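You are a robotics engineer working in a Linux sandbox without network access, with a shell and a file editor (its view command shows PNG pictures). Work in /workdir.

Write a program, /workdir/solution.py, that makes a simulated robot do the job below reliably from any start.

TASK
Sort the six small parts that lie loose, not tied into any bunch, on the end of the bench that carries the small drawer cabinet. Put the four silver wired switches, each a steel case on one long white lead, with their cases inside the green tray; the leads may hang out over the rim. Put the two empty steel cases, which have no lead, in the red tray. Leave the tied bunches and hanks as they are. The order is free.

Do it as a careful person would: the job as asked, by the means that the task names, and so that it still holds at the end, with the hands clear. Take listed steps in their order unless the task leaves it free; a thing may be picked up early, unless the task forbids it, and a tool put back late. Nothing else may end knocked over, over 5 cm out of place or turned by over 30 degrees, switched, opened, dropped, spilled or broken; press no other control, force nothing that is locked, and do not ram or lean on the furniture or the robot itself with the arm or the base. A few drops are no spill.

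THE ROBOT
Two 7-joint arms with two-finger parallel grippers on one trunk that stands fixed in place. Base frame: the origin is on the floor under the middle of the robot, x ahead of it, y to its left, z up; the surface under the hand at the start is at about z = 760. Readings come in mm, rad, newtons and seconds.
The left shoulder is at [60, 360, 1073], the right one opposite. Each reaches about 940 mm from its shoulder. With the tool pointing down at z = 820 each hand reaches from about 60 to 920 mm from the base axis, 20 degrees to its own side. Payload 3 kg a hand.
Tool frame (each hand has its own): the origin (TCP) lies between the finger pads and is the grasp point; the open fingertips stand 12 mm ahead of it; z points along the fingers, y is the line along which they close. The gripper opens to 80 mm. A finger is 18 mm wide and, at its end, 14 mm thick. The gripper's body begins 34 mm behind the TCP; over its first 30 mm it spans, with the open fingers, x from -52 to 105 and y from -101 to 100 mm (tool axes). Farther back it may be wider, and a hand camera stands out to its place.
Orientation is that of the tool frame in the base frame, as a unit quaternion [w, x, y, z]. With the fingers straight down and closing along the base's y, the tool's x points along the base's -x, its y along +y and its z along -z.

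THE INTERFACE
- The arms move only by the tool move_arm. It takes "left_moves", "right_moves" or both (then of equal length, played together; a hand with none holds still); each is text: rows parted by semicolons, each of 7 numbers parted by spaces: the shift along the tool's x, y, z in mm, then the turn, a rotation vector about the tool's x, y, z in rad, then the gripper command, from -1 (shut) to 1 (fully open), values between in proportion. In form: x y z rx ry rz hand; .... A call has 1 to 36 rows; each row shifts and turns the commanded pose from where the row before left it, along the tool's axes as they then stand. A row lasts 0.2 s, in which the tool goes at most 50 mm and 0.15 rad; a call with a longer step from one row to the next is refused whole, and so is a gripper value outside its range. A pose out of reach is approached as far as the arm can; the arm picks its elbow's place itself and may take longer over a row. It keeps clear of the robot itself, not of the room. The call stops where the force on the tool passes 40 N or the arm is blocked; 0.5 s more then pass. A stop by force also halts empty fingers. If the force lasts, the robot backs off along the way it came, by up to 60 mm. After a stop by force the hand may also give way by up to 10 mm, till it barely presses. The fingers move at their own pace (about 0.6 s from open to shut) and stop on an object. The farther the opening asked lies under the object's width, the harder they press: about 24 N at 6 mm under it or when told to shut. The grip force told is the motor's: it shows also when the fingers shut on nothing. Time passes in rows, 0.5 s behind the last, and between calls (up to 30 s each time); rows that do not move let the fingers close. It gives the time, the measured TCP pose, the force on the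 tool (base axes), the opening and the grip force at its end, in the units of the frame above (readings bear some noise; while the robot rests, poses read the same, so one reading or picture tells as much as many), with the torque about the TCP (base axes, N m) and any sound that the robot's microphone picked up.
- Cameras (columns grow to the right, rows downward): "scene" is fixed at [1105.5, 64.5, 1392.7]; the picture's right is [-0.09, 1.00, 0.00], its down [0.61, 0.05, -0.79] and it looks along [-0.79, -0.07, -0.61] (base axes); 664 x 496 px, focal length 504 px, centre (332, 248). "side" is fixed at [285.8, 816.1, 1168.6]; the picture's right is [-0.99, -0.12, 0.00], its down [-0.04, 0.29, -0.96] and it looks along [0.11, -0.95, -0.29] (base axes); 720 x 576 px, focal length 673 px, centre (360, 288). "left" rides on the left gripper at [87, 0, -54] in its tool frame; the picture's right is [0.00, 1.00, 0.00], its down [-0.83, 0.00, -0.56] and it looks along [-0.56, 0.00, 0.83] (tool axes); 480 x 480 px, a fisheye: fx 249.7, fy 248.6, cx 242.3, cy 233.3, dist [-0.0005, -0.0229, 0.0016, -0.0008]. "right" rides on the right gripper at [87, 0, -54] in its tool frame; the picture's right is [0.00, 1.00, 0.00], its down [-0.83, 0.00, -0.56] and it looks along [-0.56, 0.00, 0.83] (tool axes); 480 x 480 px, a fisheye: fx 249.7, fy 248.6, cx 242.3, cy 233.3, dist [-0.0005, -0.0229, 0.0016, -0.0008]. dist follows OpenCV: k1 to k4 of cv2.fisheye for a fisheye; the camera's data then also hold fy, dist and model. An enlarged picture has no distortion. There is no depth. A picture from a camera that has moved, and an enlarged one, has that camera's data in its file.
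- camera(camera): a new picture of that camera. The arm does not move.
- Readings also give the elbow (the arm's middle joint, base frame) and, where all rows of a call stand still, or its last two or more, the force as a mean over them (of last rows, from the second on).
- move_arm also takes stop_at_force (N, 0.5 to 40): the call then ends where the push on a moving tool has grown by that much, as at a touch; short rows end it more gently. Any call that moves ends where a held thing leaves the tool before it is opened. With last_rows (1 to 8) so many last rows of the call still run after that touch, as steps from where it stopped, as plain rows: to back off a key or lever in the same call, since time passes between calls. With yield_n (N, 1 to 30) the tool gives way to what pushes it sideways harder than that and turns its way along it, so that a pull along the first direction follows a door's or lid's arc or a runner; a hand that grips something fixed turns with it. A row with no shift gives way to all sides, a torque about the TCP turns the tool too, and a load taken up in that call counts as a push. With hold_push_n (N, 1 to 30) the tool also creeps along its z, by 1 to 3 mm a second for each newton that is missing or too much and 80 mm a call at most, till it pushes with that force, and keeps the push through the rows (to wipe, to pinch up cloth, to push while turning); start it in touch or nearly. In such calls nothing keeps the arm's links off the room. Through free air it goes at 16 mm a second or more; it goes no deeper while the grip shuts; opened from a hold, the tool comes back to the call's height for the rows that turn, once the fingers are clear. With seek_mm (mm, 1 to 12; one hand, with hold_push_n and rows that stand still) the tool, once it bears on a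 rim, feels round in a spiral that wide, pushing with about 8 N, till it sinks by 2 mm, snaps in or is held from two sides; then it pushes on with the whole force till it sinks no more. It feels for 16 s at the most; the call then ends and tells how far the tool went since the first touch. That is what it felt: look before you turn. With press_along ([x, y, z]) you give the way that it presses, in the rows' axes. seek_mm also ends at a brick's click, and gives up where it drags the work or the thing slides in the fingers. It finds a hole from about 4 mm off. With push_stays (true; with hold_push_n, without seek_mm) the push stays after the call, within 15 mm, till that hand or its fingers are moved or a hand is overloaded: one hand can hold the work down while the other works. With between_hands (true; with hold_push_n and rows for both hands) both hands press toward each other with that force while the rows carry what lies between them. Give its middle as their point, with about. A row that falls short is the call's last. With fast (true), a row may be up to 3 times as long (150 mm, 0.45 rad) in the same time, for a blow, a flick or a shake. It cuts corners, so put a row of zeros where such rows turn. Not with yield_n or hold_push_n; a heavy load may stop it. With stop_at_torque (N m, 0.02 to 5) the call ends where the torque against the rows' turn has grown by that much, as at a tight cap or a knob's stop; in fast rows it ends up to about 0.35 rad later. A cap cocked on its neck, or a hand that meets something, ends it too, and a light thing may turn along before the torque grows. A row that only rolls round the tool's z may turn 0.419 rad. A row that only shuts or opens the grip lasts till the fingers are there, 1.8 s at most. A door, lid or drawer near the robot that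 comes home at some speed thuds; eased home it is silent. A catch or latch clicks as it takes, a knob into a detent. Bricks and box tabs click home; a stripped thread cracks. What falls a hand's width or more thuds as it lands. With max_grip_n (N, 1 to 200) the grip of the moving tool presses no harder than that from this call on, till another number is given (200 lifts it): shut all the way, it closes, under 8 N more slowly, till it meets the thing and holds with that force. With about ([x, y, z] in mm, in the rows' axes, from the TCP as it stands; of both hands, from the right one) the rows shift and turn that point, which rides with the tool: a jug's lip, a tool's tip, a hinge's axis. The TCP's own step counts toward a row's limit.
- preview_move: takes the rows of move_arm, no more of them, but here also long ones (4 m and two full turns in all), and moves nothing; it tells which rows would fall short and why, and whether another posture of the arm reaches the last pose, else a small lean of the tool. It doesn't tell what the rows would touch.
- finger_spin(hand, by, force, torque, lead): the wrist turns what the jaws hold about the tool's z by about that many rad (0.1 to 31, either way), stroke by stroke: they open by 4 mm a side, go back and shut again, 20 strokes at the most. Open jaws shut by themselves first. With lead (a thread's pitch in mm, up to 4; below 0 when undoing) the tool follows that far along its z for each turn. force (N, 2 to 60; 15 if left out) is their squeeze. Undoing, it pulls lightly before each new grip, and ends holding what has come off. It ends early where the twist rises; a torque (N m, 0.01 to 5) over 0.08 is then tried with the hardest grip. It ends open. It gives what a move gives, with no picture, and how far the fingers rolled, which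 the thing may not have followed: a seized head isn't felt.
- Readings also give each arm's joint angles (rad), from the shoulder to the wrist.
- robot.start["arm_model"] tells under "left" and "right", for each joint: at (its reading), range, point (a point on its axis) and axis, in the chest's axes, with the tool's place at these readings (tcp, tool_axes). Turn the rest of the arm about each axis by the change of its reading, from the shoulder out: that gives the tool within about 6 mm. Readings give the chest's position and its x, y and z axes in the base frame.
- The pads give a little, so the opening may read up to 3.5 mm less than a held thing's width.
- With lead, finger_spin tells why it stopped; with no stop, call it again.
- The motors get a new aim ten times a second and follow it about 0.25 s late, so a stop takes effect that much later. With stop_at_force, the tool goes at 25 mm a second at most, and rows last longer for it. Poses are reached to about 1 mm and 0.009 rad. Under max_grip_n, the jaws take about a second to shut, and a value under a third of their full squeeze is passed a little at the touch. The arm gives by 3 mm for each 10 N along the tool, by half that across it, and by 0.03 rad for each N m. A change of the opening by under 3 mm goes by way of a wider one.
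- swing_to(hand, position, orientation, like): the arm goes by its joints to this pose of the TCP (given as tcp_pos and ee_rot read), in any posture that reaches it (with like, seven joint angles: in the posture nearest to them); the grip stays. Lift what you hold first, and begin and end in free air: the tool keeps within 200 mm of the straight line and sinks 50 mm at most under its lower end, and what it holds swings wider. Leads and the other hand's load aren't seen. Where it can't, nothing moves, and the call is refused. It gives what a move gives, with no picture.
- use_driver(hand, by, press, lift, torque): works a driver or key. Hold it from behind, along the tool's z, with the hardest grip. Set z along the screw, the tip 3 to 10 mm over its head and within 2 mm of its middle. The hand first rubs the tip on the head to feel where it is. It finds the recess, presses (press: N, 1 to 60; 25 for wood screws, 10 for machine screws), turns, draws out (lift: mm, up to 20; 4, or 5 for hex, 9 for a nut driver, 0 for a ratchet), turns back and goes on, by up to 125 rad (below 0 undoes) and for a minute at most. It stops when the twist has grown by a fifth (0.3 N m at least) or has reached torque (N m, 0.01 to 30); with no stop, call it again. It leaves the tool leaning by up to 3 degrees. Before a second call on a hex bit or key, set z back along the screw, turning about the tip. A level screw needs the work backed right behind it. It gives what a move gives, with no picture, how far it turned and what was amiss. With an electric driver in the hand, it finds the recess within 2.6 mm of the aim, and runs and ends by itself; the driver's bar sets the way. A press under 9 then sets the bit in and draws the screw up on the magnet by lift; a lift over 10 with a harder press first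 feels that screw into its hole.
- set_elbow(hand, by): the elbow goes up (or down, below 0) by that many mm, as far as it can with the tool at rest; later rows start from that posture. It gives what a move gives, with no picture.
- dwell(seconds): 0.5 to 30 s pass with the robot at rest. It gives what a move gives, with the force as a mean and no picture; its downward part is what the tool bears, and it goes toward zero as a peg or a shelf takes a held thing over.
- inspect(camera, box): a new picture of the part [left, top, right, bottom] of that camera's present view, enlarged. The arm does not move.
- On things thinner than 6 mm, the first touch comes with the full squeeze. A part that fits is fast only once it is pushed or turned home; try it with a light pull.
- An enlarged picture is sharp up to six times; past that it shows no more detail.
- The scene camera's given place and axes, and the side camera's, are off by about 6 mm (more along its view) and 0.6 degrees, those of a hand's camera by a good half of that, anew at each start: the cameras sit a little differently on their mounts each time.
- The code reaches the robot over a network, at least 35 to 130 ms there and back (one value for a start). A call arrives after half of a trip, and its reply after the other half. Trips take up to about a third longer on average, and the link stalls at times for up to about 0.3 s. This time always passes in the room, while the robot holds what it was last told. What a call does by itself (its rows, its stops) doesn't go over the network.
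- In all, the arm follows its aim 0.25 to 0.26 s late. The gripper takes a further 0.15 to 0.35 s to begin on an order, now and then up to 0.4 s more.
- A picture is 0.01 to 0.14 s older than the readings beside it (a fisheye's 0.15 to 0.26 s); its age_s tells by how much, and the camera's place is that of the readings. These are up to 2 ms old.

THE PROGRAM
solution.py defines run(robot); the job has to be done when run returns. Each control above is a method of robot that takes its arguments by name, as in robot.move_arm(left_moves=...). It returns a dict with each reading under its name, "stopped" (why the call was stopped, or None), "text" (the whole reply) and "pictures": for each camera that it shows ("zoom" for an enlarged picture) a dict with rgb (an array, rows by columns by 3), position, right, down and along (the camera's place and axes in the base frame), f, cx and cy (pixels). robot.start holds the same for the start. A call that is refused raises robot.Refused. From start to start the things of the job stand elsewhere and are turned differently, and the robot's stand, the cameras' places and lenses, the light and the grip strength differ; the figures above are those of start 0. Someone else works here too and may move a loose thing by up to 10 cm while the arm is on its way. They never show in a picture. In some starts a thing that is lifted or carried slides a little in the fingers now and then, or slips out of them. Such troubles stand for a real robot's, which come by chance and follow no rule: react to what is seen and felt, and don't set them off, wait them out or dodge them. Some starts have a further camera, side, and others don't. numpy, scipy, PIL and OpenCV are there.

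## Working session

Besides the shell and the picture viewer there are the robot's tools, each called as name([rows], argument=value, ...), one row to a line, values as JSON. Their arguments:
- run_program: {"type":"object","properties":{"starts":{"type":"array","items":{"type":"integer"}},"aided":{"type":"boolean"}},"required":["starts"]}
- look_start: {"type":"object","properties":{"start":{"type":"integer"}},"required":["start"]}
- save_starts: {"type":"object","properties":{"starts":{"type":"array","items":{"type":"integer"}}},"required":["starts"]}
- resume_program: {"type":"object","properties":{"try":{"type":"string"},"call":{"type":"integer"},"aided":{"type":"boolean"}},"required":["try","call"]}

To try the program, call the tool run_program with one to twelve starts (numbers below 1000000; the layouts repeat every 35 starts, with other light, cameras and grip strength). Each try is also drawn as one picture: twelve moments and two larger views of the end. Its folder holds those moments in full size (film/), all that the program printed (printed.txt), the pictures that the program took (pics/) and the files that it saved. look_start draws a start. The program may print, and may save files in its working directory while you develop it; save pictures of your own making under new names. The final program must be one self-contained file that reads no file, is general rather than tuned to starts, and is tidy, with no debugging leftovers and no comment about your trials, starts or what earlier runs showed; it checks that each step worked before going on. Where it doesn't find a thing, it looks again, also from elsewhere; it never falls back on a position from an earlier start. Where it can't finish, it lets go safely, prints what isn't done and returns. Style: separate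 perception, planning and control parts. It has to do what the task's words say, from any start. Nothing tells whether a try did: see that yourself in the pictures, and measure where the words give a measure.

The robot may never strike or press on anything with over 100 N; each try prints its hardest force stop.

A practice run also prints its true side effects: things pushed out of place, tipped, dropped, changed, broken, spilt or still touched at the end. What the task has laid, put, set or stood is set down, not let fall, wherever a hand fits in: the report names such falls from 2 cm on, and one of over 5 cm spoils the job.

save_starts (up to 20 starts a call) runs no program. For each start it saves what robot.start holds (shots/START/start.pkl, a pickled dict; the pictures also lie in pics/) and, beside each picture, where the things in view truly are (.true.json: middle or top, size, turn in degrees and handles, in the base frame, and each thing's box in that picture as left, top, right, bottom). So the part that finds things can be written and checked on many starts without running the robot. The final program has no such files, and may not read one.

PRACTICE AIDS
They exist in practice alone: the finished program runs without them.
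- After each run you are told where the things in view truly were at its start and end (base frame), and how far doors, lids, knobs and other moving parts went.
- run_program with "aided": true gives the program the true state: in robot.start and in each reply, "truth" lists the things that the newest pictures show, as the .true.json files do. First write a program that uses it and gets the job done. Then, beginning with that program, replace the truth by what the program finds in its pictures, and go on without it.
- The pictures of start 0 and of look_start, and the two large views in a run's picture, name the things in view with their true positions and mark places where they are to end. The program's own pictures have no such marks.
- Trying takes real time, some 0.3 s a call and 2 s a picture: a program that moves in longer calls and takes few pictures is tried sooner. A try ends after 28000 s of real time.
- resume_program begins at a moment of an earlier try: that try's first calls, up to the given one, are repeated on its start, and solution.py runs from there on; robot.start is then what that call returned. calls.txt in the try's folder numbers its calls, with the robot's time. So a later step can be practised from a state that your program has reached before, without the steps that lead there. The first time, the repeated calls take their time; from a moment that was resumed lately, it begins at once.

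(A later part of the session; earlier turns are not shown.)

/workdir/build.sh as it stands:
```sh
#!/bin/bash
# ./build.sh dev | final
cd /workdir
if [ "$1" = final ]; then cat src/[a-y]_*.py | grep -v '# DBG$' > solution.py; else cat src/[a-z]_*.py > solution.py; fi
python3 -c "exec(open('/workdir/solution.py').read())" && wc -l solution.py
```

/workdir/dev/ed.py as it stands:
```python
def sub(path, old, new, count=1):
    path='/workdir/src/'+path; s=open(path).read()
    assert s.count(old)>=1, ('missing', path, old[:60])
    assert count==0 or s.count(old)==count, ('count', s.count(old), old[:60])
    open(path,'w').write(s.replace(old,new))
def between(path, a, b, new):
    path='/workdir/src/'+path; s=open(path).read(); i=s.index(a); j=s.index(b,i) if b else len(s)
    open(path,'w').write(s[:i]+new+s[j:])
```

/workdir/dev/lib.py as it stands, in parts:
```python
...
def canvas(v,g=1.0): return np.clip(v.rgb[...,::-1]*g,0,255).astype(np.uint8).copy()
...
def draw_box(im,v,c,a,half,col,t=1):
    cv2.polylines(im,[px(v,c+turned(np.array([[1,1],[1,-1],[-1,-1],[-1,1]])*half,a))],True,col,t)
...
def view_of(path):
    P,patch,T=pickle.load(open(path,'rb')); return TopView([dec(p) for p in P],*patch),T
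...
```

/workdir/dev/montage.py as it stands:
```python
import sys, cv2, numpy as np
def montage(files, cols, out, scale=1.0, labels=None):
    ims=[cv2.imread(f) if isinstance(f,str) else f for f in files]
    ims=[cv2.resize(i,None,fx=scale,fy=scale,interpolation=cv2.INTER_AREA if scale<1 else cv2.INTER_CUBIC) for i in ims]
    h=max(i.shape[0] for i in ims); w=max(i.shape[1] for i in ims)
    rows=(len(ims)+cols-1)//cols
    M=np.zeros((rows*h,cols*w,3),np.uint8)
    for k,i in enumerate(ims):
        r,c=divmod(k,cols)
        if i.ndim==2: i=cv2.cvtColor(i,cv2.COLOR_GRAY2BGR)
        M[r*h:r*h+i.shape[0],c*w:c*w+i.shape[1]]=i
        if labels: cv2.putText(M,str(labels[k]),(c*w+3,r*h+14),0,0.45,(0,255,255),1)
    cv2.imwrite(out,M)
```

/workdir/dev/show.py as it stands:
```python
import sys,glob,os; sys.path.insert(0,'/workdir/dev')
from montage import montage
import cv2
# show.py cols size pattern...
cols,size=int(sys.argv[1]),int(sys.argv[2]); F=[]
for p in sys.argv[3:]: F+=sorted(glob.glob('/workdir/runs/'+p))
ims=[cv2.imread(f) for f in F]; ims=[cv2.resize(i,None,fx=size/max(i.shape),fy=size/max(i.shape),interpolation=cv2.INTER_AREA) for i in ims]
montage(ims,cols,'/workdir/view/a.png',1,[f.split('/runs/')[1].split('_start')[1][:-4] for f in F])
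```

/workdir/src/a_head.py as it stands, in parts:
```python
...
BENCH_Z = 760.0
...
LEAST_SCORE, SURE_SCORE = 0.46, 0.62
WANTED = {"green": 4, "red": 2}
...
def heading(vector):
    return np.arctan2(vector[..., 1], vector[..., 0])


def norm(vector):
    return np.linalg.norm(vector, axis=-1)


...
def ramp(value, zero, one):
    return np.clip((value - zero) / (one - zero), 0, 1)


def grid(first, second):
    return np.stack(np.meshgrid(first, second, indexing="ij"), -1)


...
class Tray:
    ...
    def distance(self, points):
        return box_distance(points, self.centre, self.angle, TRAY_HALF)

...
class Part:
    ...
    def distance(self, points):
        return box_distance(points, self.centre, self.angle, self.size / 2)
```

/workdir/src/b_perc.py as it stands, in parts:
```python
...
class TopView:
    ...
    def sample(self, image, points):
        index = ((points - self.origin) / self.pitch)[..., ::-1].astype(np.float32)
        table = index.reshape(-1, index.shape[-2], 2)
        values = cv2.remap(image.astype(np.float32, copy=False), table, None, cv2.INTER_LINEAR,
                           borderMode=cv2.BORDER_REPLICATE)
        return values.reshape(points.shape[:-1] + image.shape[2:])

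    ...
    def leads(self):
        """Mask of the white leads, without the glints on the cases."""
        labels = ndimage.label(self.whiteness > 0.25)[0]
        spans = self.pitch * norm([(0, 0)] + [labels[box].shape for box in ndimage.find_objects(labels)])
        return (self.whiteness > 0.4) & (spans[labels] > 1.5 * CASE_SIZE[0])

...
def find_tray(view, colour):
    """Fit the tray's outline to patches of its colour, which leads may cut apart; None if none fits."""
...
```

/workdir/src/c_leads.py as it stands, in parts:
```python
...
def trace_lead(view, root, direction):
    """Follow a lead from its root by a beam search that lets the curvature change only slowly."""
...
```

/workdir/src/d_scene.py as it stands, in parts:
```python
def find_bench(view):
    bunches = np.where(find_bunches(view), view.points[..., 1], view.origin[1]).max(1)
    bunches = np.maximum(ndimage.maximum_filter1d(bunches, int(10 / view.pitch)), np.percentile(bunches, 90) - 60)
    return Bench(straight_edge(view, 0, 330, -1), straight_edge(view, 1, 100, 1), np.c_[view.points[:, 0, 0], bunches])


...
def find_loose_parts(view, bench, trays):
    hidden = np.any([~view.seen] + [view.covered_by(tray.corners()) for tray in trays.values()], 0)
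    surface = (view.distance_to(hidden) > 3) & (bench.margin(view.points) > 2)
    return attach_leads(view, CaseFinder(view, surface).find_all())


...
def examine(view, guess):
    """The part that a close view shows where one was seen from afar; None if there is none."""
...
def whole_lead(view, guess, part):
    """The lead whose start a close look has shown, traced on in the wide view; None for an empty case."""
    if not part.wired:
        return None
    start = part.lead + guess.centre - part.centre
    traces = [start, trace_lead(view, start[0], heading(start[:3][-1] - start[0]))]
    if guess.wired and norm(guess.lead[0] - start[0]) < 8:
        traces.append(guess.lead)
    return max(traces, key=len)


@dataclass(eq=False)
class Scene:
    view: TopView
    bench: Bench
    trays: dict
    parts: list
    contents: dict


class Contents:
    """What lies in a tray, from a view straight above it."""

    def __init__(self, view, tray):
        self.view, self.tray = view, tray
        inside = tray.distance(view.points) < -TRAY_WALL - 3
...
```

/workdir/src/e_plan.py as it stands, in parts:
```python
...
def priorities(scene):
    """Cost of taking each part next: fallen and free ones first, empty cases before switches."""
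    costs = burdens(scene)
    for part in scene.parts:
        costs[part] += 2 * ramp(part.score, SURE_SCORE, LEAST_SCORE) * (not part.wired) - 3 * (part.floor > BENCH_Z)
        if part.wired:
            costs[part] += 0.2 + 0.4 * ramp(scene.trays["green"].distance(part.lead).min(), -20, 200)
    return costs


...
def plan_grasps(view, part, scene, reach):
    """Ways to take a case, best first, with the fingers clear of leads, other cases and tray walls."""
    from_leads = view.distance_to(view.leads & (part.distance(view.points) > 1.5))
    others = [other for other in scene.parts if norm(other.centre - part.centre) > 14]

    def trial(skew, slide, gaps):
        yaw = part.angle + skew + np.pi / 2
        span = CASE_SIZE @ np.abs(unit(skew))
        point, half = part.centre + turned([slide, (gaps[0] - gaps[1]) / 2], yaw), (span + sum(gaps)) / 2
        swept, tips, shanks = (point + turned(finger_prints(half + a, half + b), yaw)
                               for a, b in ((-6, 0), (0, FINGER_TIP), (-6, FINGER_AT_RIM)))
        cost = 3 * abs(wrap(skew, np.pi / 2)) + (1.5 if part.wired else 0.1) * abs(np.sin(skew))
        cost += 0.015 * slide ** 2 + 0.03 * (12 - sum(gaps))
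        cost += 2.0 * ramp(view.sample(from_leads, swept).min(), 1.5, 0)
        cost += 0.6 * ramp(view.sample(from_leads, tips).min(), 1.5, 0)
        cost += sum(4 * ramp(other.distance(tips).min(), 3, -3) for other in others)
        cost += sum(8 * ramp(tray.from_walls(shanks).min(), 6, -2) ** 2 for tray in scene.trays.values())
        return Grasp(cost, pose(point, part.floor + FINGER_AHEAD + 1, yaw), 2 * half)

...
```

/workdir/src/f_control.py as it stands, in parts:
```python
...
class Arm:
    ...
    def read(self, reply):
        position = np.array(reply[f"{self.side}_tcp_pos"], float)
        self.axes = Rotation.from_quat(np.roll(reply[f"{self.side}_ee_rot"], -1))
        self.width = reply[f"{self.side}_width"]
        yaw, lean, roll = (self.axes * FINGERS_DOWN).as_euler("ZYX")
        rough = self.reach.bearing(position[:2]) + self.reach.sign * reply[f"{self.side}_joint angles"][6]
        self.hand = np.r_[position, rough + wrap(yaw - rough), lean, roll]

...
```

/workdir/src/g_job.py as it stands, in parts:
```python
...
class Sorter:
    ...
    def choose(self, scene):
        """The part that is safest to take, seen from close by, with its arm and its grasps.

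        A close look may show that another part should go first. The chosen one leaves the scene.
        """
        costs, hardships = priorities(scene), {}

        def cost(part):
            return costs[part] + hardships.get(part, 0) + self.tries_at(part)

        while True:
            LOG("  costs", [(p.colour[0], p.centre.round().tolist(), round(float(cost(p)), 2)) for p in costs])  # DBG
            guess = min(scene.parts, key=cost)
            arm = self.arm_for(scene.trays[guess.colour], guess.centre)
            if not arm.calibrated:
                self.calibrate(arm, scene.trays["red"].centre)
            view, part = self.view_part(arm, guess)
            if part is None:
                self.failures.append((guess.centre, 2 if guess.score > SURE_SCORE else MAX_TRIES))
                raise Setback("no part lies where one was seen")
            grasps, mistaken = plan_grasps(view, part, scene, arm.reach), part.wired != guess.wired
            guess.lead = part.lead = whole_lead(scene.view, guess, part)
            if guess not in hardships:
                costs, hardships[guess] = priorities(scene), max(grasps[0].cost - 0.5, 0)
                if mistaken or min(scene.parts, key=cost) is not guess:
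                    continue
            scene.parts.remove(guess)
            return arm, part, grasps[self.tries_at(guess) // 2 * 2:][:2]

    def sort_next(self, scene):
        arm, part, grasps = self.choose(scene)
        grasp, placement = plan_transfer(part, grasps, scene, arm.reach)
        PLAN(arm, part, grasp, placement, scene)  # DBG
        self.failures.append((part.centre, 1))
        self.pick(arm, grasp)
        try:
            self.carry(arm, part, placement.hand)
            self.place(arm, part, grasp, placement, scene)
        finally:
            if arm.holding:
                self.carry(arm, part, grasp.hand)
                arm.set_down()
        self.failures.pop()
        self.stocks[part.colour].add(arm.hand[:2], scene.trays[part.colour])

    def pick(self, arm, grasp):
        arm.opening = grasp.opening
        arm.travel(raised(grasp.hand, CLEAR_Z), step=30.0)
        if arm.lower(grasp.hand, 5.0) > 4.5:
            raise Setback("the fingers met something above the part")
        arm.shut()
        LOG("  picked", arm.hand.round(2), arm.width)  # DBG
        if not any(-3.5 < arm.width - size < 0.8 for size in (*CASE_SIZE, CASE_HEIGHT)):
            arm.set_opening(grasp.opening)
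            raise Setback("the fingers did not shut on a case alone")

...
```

```bash
cd /workdir; grep -v truth runs/012_start4/dbg.txt | sed -n '28,200p' | cut -c1-210; python3 dev/show.py 5 380 '012_start4/d*plan.jpg' '012_start4/d0[5-9]*survey.jpg'
```

```text
  145 019 close g0.99[548,194]w(1,-0,1d) |  
  145   plan right green grasp 0.00 [548.   193.82 773.     3.09   0.     0.  ] 36 place 0.49 [295.3  216.26 776.     1.93   0.     0.  ]
  161   picked [548.3  193.8  773.5    3.09  -0.     0.  ] 23.1
  169 020 glance  | [319,176]g(2,-4,0d) 
  179   placed [294.8  216.9  778.6    1.93  -0.    -0.  ] 23.0
  191 021 SURVEY g0.96[504,3]w(-2,1,3d) g0.91[432,216]w(-2,-0,-1d) g0.81[435,117]w(-1,0,-1d) r0.54[338,82]s(-5,84,34d) | [316,180]g(-1,0,-0d) [369,-12]r(-1,1,1d) 203 292
  200 022 tray r0.88[295,216]w(0,0,0d) | [317,181]g(0,1,0d) 
  204 023 tray r1.50[394,-22]s(0,0,1d) r1.48[343,-2]s(-0,-0,0d) | [370,-12]r(-0,1,1d) 
  204   costs [('g', [504.0, 3.0], 0.56), ('g', [432.0, 216.0], 1.96), ('g', [435.0, 117.0], 6.18), ('r', [338.0, 82.0], 0.96)]
  213   examine [508.    3.2] [24. 19.] score 0.84 grain 2.14 clarity 1.29
  213 024 close g0.84[508,3]w(2,1,-2d) |  
  213   plan right green grasp 0.00 [507.98   3.18 773.     2.17   0.     0.  ] 36 place 3.28 [306.6  181.88 776.     4.53   0.     0.  ]
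  227   picked [509.2    3.5  773.2    2.18   0.    -0.  ] 23.3
  236 025 glance  | [318,188]g(1,8,0d) 
  246   placed [307.2  181.   777.7    4.53   0.     0.  ] 23.3
  260 026 SURVEY g0.91[431,215]w(-2,-1,-1d) g0.82[434,117]w(-2,-0,-1d) r0.54[334,83]s(-9,85,4d) | [315,180]g(-2,0,0d) [369,-12]r(-1,1,1d) 203 292
  268 027 tray r0.63[313,169]w(0,-5,-83d) r0.55[276,223]w(-1,2,11d) | [317,181]g(0,1,0d) 
  272 028 tray r1.47[343,-2]s(-0,0,0d) r0.84[394,-21]s(-0,1,1d) | [369,-12]r(-1,1,0d) 
  272   costs [('g', [431.0, 215.0], 0.98), ('g', [434.0, 117.0], 8.08), ('r', [334.0, 83.0], 1.03)]
  283   examine [435. 216.] [24. 19.] score 0.79 grain 1.96 clarity 1.03
  283 029 close g0.79[435,216]w(2,0,-1d) |  
  283   costs [('g', [431.0, 215.0], 5.28), ('g', [434.0, 117.0], 0.33), ('r', [334.0, 83.0], 1.03)]
  286   examine [437.6 117.4] [24. 19.] score 0.73 grain 1.70 clarity 1.03
  286 030 close g0.73[438,117]w(2,0,-1d) |  
  286   plan right green grasp 0.00 [437.63 117.37 773.     1.62   0.     0.  ] 36 place 3.25 [301.02 205.95 776.     2.58   0.     0.  ]
  298   picked [438.6  116.5  772.8    1.63   0.    -0.  ] 23.2
  305 031 glance  | [321,179]g(4,-1,0d) 
  319 032 glance  | [323,177]g(6,-3,0d) 
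  320 033 tray r0.65[322,174]w(0,-5,-89d) r0.57[285,217]w(-6,-13,-75d) r0.52[375,170]w(53,-9,28d) r0.51[340,183]w(18,4,82d) | [318,180]g(1,-0,0d) 
  338 034 glance  | [319,186]g(2,6,0d) 
  339 035 tray r0.77[323,177]w(0,-3,90d) r0.60[290,231]w(-1,-0,-17d) | [318,181]g(1,1,-0d) 
  354 036 glance  | [319,187]g(2,7,1d) 
  355 037 tray r0.80[323,178]w(0,-4,-89d) r0.68[294,231]w(3,-0,83d) r0.51[270,227]w(1,2,-89d) r0.47[315,234]w(24,3,-58d) | [318,181]g(1,1,-0d) 
  370   placed [279.7  182.1  778.7    3.61   0.    -0.  ] 23.2
  383 038 SURVEY r0.47[340,83]s(-3,85,34d) | [315,180]g(-2,-0,-0d) [369,-12]r(-1,1,1d) 203 292
  391 039 tray r1.02[276,182]w(1,1,0d) r0.83[293,233]w(-2,0,89d) r0.72[326,177]w(1,-4,-88d) r0.70[277,223]w(-0,1,-83d) | [317,180]g(-0,0,0d) 
  395 040 tray r1.50[394,-21]s(-0,1,1d) r1.46[343,-2]s(-0,-0,0d) | [369,-12]r(-1,1,1d) 
  395   costs [('r', [340.0, 83.0], 1.89), ('r', [293.0, 233.0], -3.0)]
  405   examine [295.7 232.9] [21. 19.] score 0.77 grain 0.26 clarity 1.26
  405 041 close g0.77[296,233]w(1,-0,-7d) |  
  405   costs [('r', [340.0, 83.0], 1.89), ('g', [293.0, 233.0], 2.57)]
  416   examine [334.2  76.6] [24. 19.] score 0.34 grain 0.27 clarity 0.22
  416 042 close  |  
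  416 SETBACK no part lies where one was seen
  421 043 SURVEY  | [314,180]g(-3,-0,1d) [368,-13]r(-2,0,1d) 203 292
  428 044 tray r1.06[276,181]w(1,0,-1d) r0.84[294,234]w(-1,1,-1d) r0.71[326,177]w(1,-4,88d) r0.69[276,223]w(-1,-0,-77d) | [317,180]g(-0,0,0d) 
  431 045 tray r1.50[394,-21]s(-0,1,1d) r1.47[343,-2]s(-0,-0,0d) | [369,-12]r(-1,1,1d) 
  431   costs [('r', [294.0, 234.0], -3.0)]
  441   examine [295.1 233.8] [21. 19.] score 0.78 grain 0.21 clarity 1.19
  441 046 close g0.78[295,234]w(0,1,-11d) |  
  441   costs [('g', [294.0, 234.0], 2.96)]
  444   examine [295.1 233.8] [21. 19.] score 0.78 grain 0.18 clarity 1.19
  444 047 close g0.78[295,234]w(0,1,-11d) |  
  444   plan right green grasp 6.31 [295.01 230.45 777.     2.     0.     0.  ] 40 place 1.88 [338.04 211.2  776.     0.5    0.     0.  ]
  454 SETBACK the fingers met something above the part
  463 048 SURVEY  | [316,180]g(-1,-0,0d) [369,-12]r(-1,1,1d) 203 292
  471 049 tray r1.03[275,182]w(0,1,0d) r0.72[293,233]w(-2,-0,89d) r0.68[326,177]w(0,-3,-90d) | [317,180]g(0,0,0d) 
  475 050 tray r1.51[394,-21]s(0,1,1d) r1.48[343,-2]s(-0,-0,0d) | [370,-12]r(-0,1,1d) 
  480 051 SURVEY  | [316,180]g(-1,-0,-0d) [369,-13]r(-1,0,1d) 203 292
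  487 052 tray r0.95[275,182]w(0,1,-1d) r0.71[292,234]w(-3,1,77d) r0.71[327,177]w(1,-3,-90d) r0.61[278,226]w(-0,1,-86d) | [317,180]g(-0,0,0d) 
  491 053 tray r1.50[394,-21]s(0,1,1d) r1.47[343,-2]s(0,-0,0d) | [370,-12]r(-0,1,1d) 
  491   costs [('r', [278.0, 226.0], -2.93)]
  501   examine [286.4 233.4] [24. 19.] score 0.66 grain 1.03 clarity 1.20
  501 054 close g0.66[286,233]w(-9,0,-36d) |  
  501   costs [('g', [278.0, 226.0], 0.63)]
  504   examine [286.  233.1] [24. 19.] score 0.68 grain 1.11 clarity 1.21
  504 055 close g0.68[286,233]w(-9,0,-36d) |  
  504   plan right green grasp 3.93 [288.74 227.74 777.     2.05   0.     0.  ] 39 place 2.88 [306.4  168.2  776.     3.36   0.     0.  ]
  515 SETBACK the fingers met something above the part
  524 056 SURVEY  | [315,180]g(-2,-0,-0d) [369,-12]r(-1,1,1d) 203 292
  532 057 tray r0.99[273,181]w(-1,0,5d) r0.71[292,233]w(-2,-0,89d) r0.68[327,177]w(1,-4,88d) | [317,180]g(-0,0,0d) 
  536 058 tray r1.50[394,-21]s(-0,1,1d) r1.47[343,-2]s(-0,0,0d) | [370,-12]r(-0,1,1d) 
```

View /workdir/view/a.png

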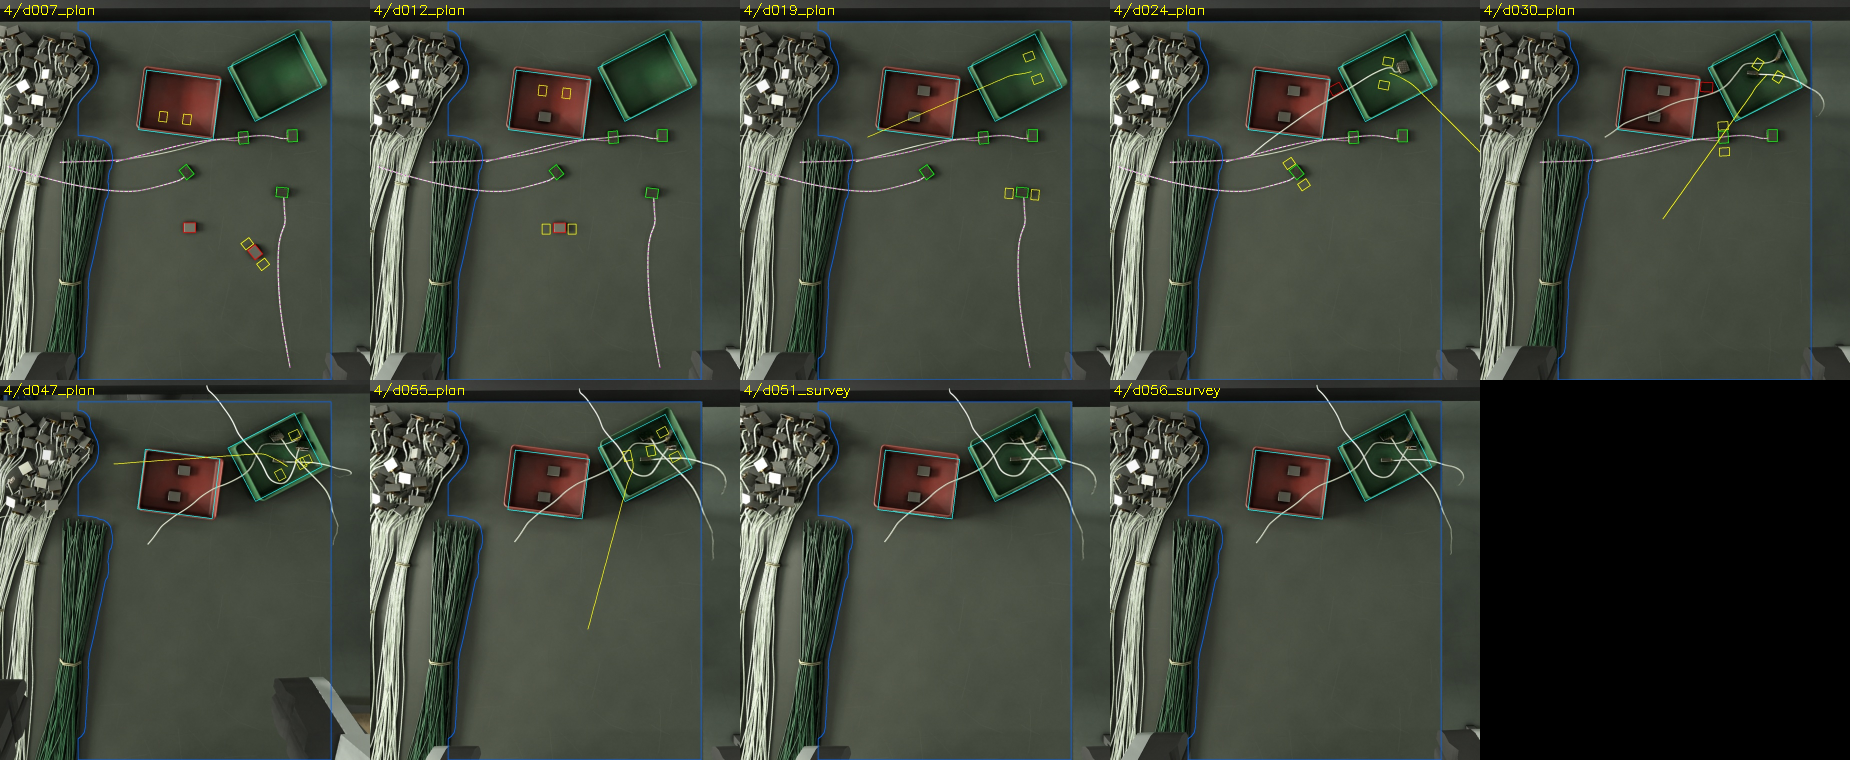

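View /workdir/runs/012_start4/film.png

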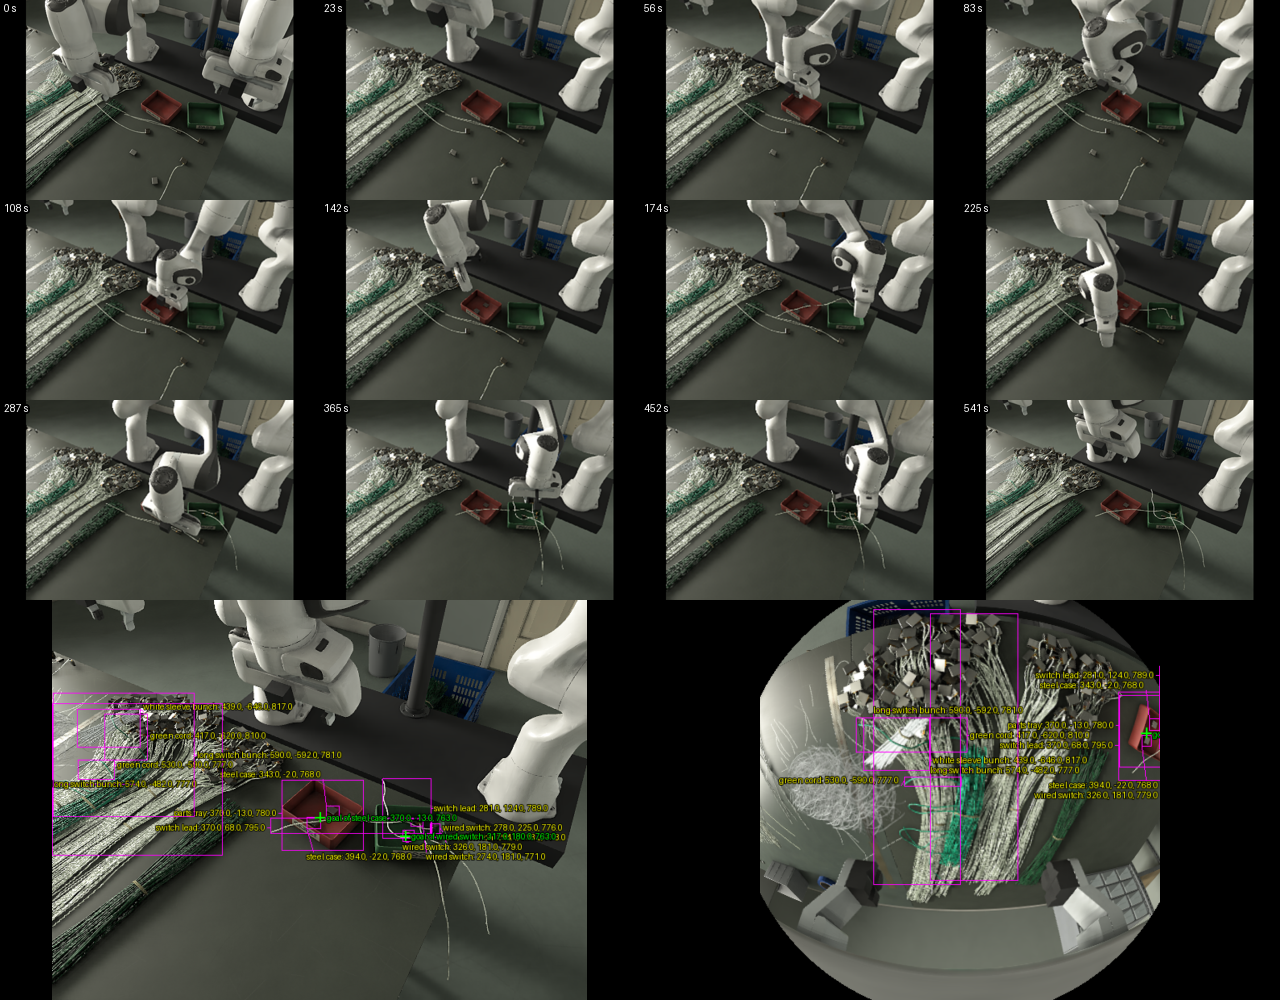

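```bash
cd /workdir; cat > /tmp/t.py <<'E'
exec(open('/workdir/dev/lib.py').read())
v,T=view_of('runs/012_start4/v026.pkl'); trays={c:find_tray(v,c) for c in WANTED}; b=find_bench(v); P=find_loose_parts(v,b,trays)
g=[p for p in P if p.centre[1]>200][0]; c,_=view_of('runs/012_start4/v029.pkl'); p=examine(c,g); L=whole_lead(v,g,p)
im=canvas(v,1.5); print(len(g.lead),len(L))
for q in P: draw_box(im,v,q.centre,q.angle,q.size/2,(0,255,0))
pts=np.array([440,20])+grid(np.linspace(-50,50,300),np.linspace(-250,250,1500)); a=v.sample(im,pts).astype(np.uint8)
for l,col in ((g.lead,(255,0,255)),(L,(0,0,255))):
    for q in l: cv2.circle(a,(int((q[1]-20+250)*3),int((q[0]-440+50)*3)),1,col,-1)
ims=[cv2.resize(cv2.imread('runs/012_start4/d0%s.jpg'%n),(375,375)) for n in ('029_close','030_close','027_tray','033_tray')]
cv2.imwrite('view/a.png',np.vstack([a,np.hstack(ims)]))
E
python3 /tmp/t.py
```

```text
  examine [435. 216.] [24. 19.] score 0.79 grain 1.96 clarity 1.03
122 122[ WARN:0@8.237] global loadsave.cpp:275 findDecoder imread_('runs/012_start4/d0029_close.jpg'): can't open/read file: check file path/integrity
Traceback (most recent call last):
  File "/tmp/t.py", line 9, in <module>
    ims=[cv2.resize(cv2.imread('runs/012_start4/d0%s.jpg'%n),(375,375)) for n in ('029_close','030_close','027_tray','033_tray')]
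         ~~~~~~~~~~^^^^^^^^^^^^^^^^^^^^^^^^^^^^^^^^^^^^^^^^^^^^^^^^^^^^
cv2.error: OpenCV(4.12.0) /io/opencv/modules/imgproc/src/resize.cpp:4208: error: (-215:Assertion failed) !ssize.empty() in function 'resize'
```

View /workdir/view/a.png

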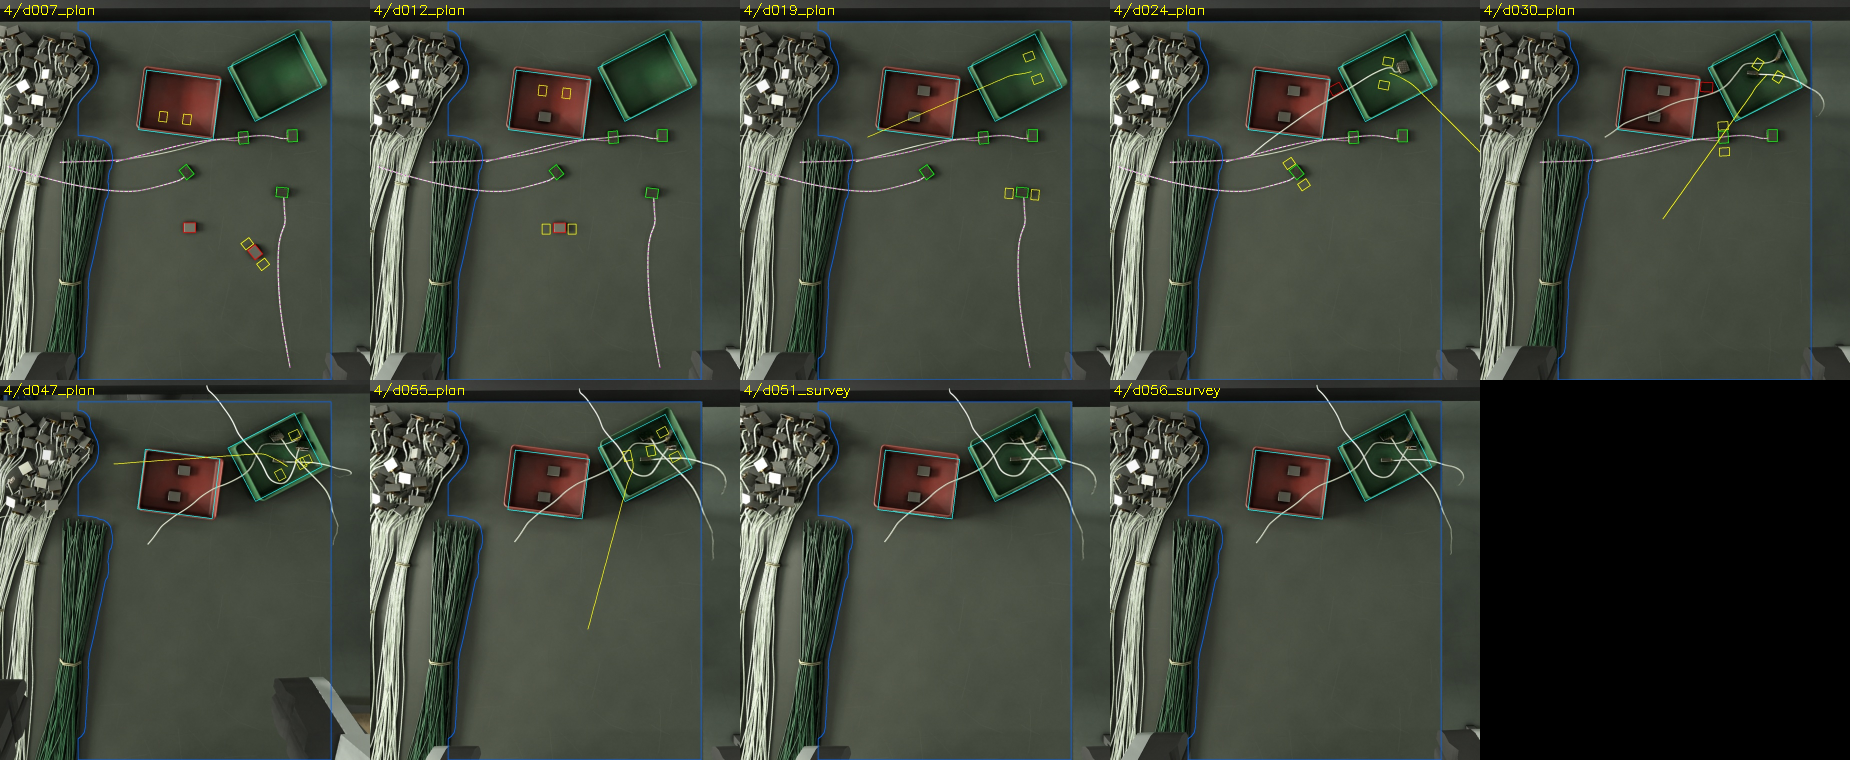

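```bash
cd /workdir; sed -i 's/d0%s/d%s/' /tmp/t.py; rm view/a.png; python3 /tmp/t.py
```

```text
  examine [435. 216.] [24. 19.] score 0.79 grain 1.96 clarity 1.03
122 122
```

View /workdir/view/a.png

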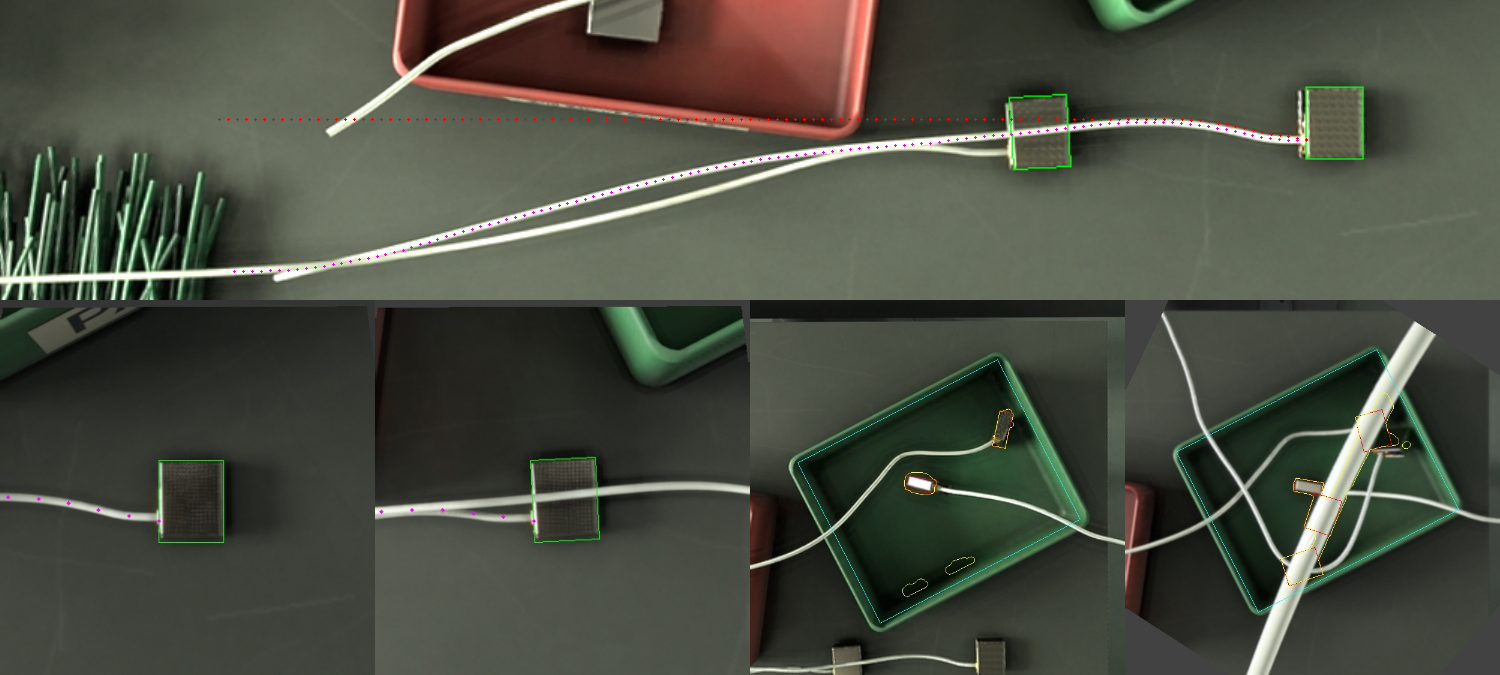

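```bash
cd /workdir; cat > /tmp/e.py <<'E'
exec(open('/workdir/dev/ed.py').read())
between('d_scene.py','    start = part.lead + guess.centre','@dataclass(eq=False)\nclass Scene','''    start = part.lead[:3] + guess.centre - part.centre
    if guess.wired and norm(guess.lead[0] - start[0]) < 6:
        return guess.lead
    return trace_lead(view, start[0], heading(start[-1] - start[0]))


''')
sub('e_plan.py','''    others = [other for other in scene.parts if norm(other.centre - part.centre) > 14]
''','''    others = [other for other in scene.cases() if norm(other.centre - part.centre) > 12]
    covered = ramp(np.mean(view.leads[part.distance(view.points) < -2]), 0.04, 0.12)
''')
sub('e_plan.py','''        cost += 0.015 * slide ** 2 + 0.03 * (12 - sum(gaps))
''','''        cost += 0.015 * slide ** 2 + 0.03 * (12 - sum(gaps)) + 2.5 * covered
''')
sub('d_scene.py','''    contents: dict

''','''    contents: dict

    def cases(self):
        """All cases that show clearly, on the bench or in a tray."""
        in_trays = [case for contents in self.contents.values() for case in contents.cases]
        return [case for case in {*self.parts, *in_trays} if case.score > SURE_SCORE]

''')
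sub('e_plan.py','0.2 + 0.4 * ramp(scene','0.2 + 0.8 * ramp(scene')
sub('g_job.py','''            scene.parts.remove(guess)
''','''            scene.parts = [other for other in scene.parts if other is not guess and other.score > SURE_SCORE]
''')
sub('g_job.py','self.pick(arm, grasp)','self.pick(arm, part, grasp)')
sub('g_job.py','def pick(self, arm, grasp)','def pick(self, arm, part, grasp)')
sub('g_job.py','5.0) > 4.5:','5.0) > (4.5 if part.floor == BENCH_Z or not part.wired else 10.0):')
E
python3 /tmp/e.py; ./build.sh dev; grep -h truth runs/011*/dbg.txt runs/012*/dbg.txt | grep -o 'w\[[0-9,-]*' | awk -F, '{print $3}' | sort -n | uniq -c | tail -8 | tr '\n' ' '; grep -n -i 'left the tool\|41[5-9]\.' runs/011_start10/calls.txt | cut -c1-150 | head
```

```text
1265 solution.py
      2 773       6 774       1 775      39 776       8 777      12 778       7 779       4 784 207:207 417.1 s move_arm
208:208 418.0 s move_arm
```

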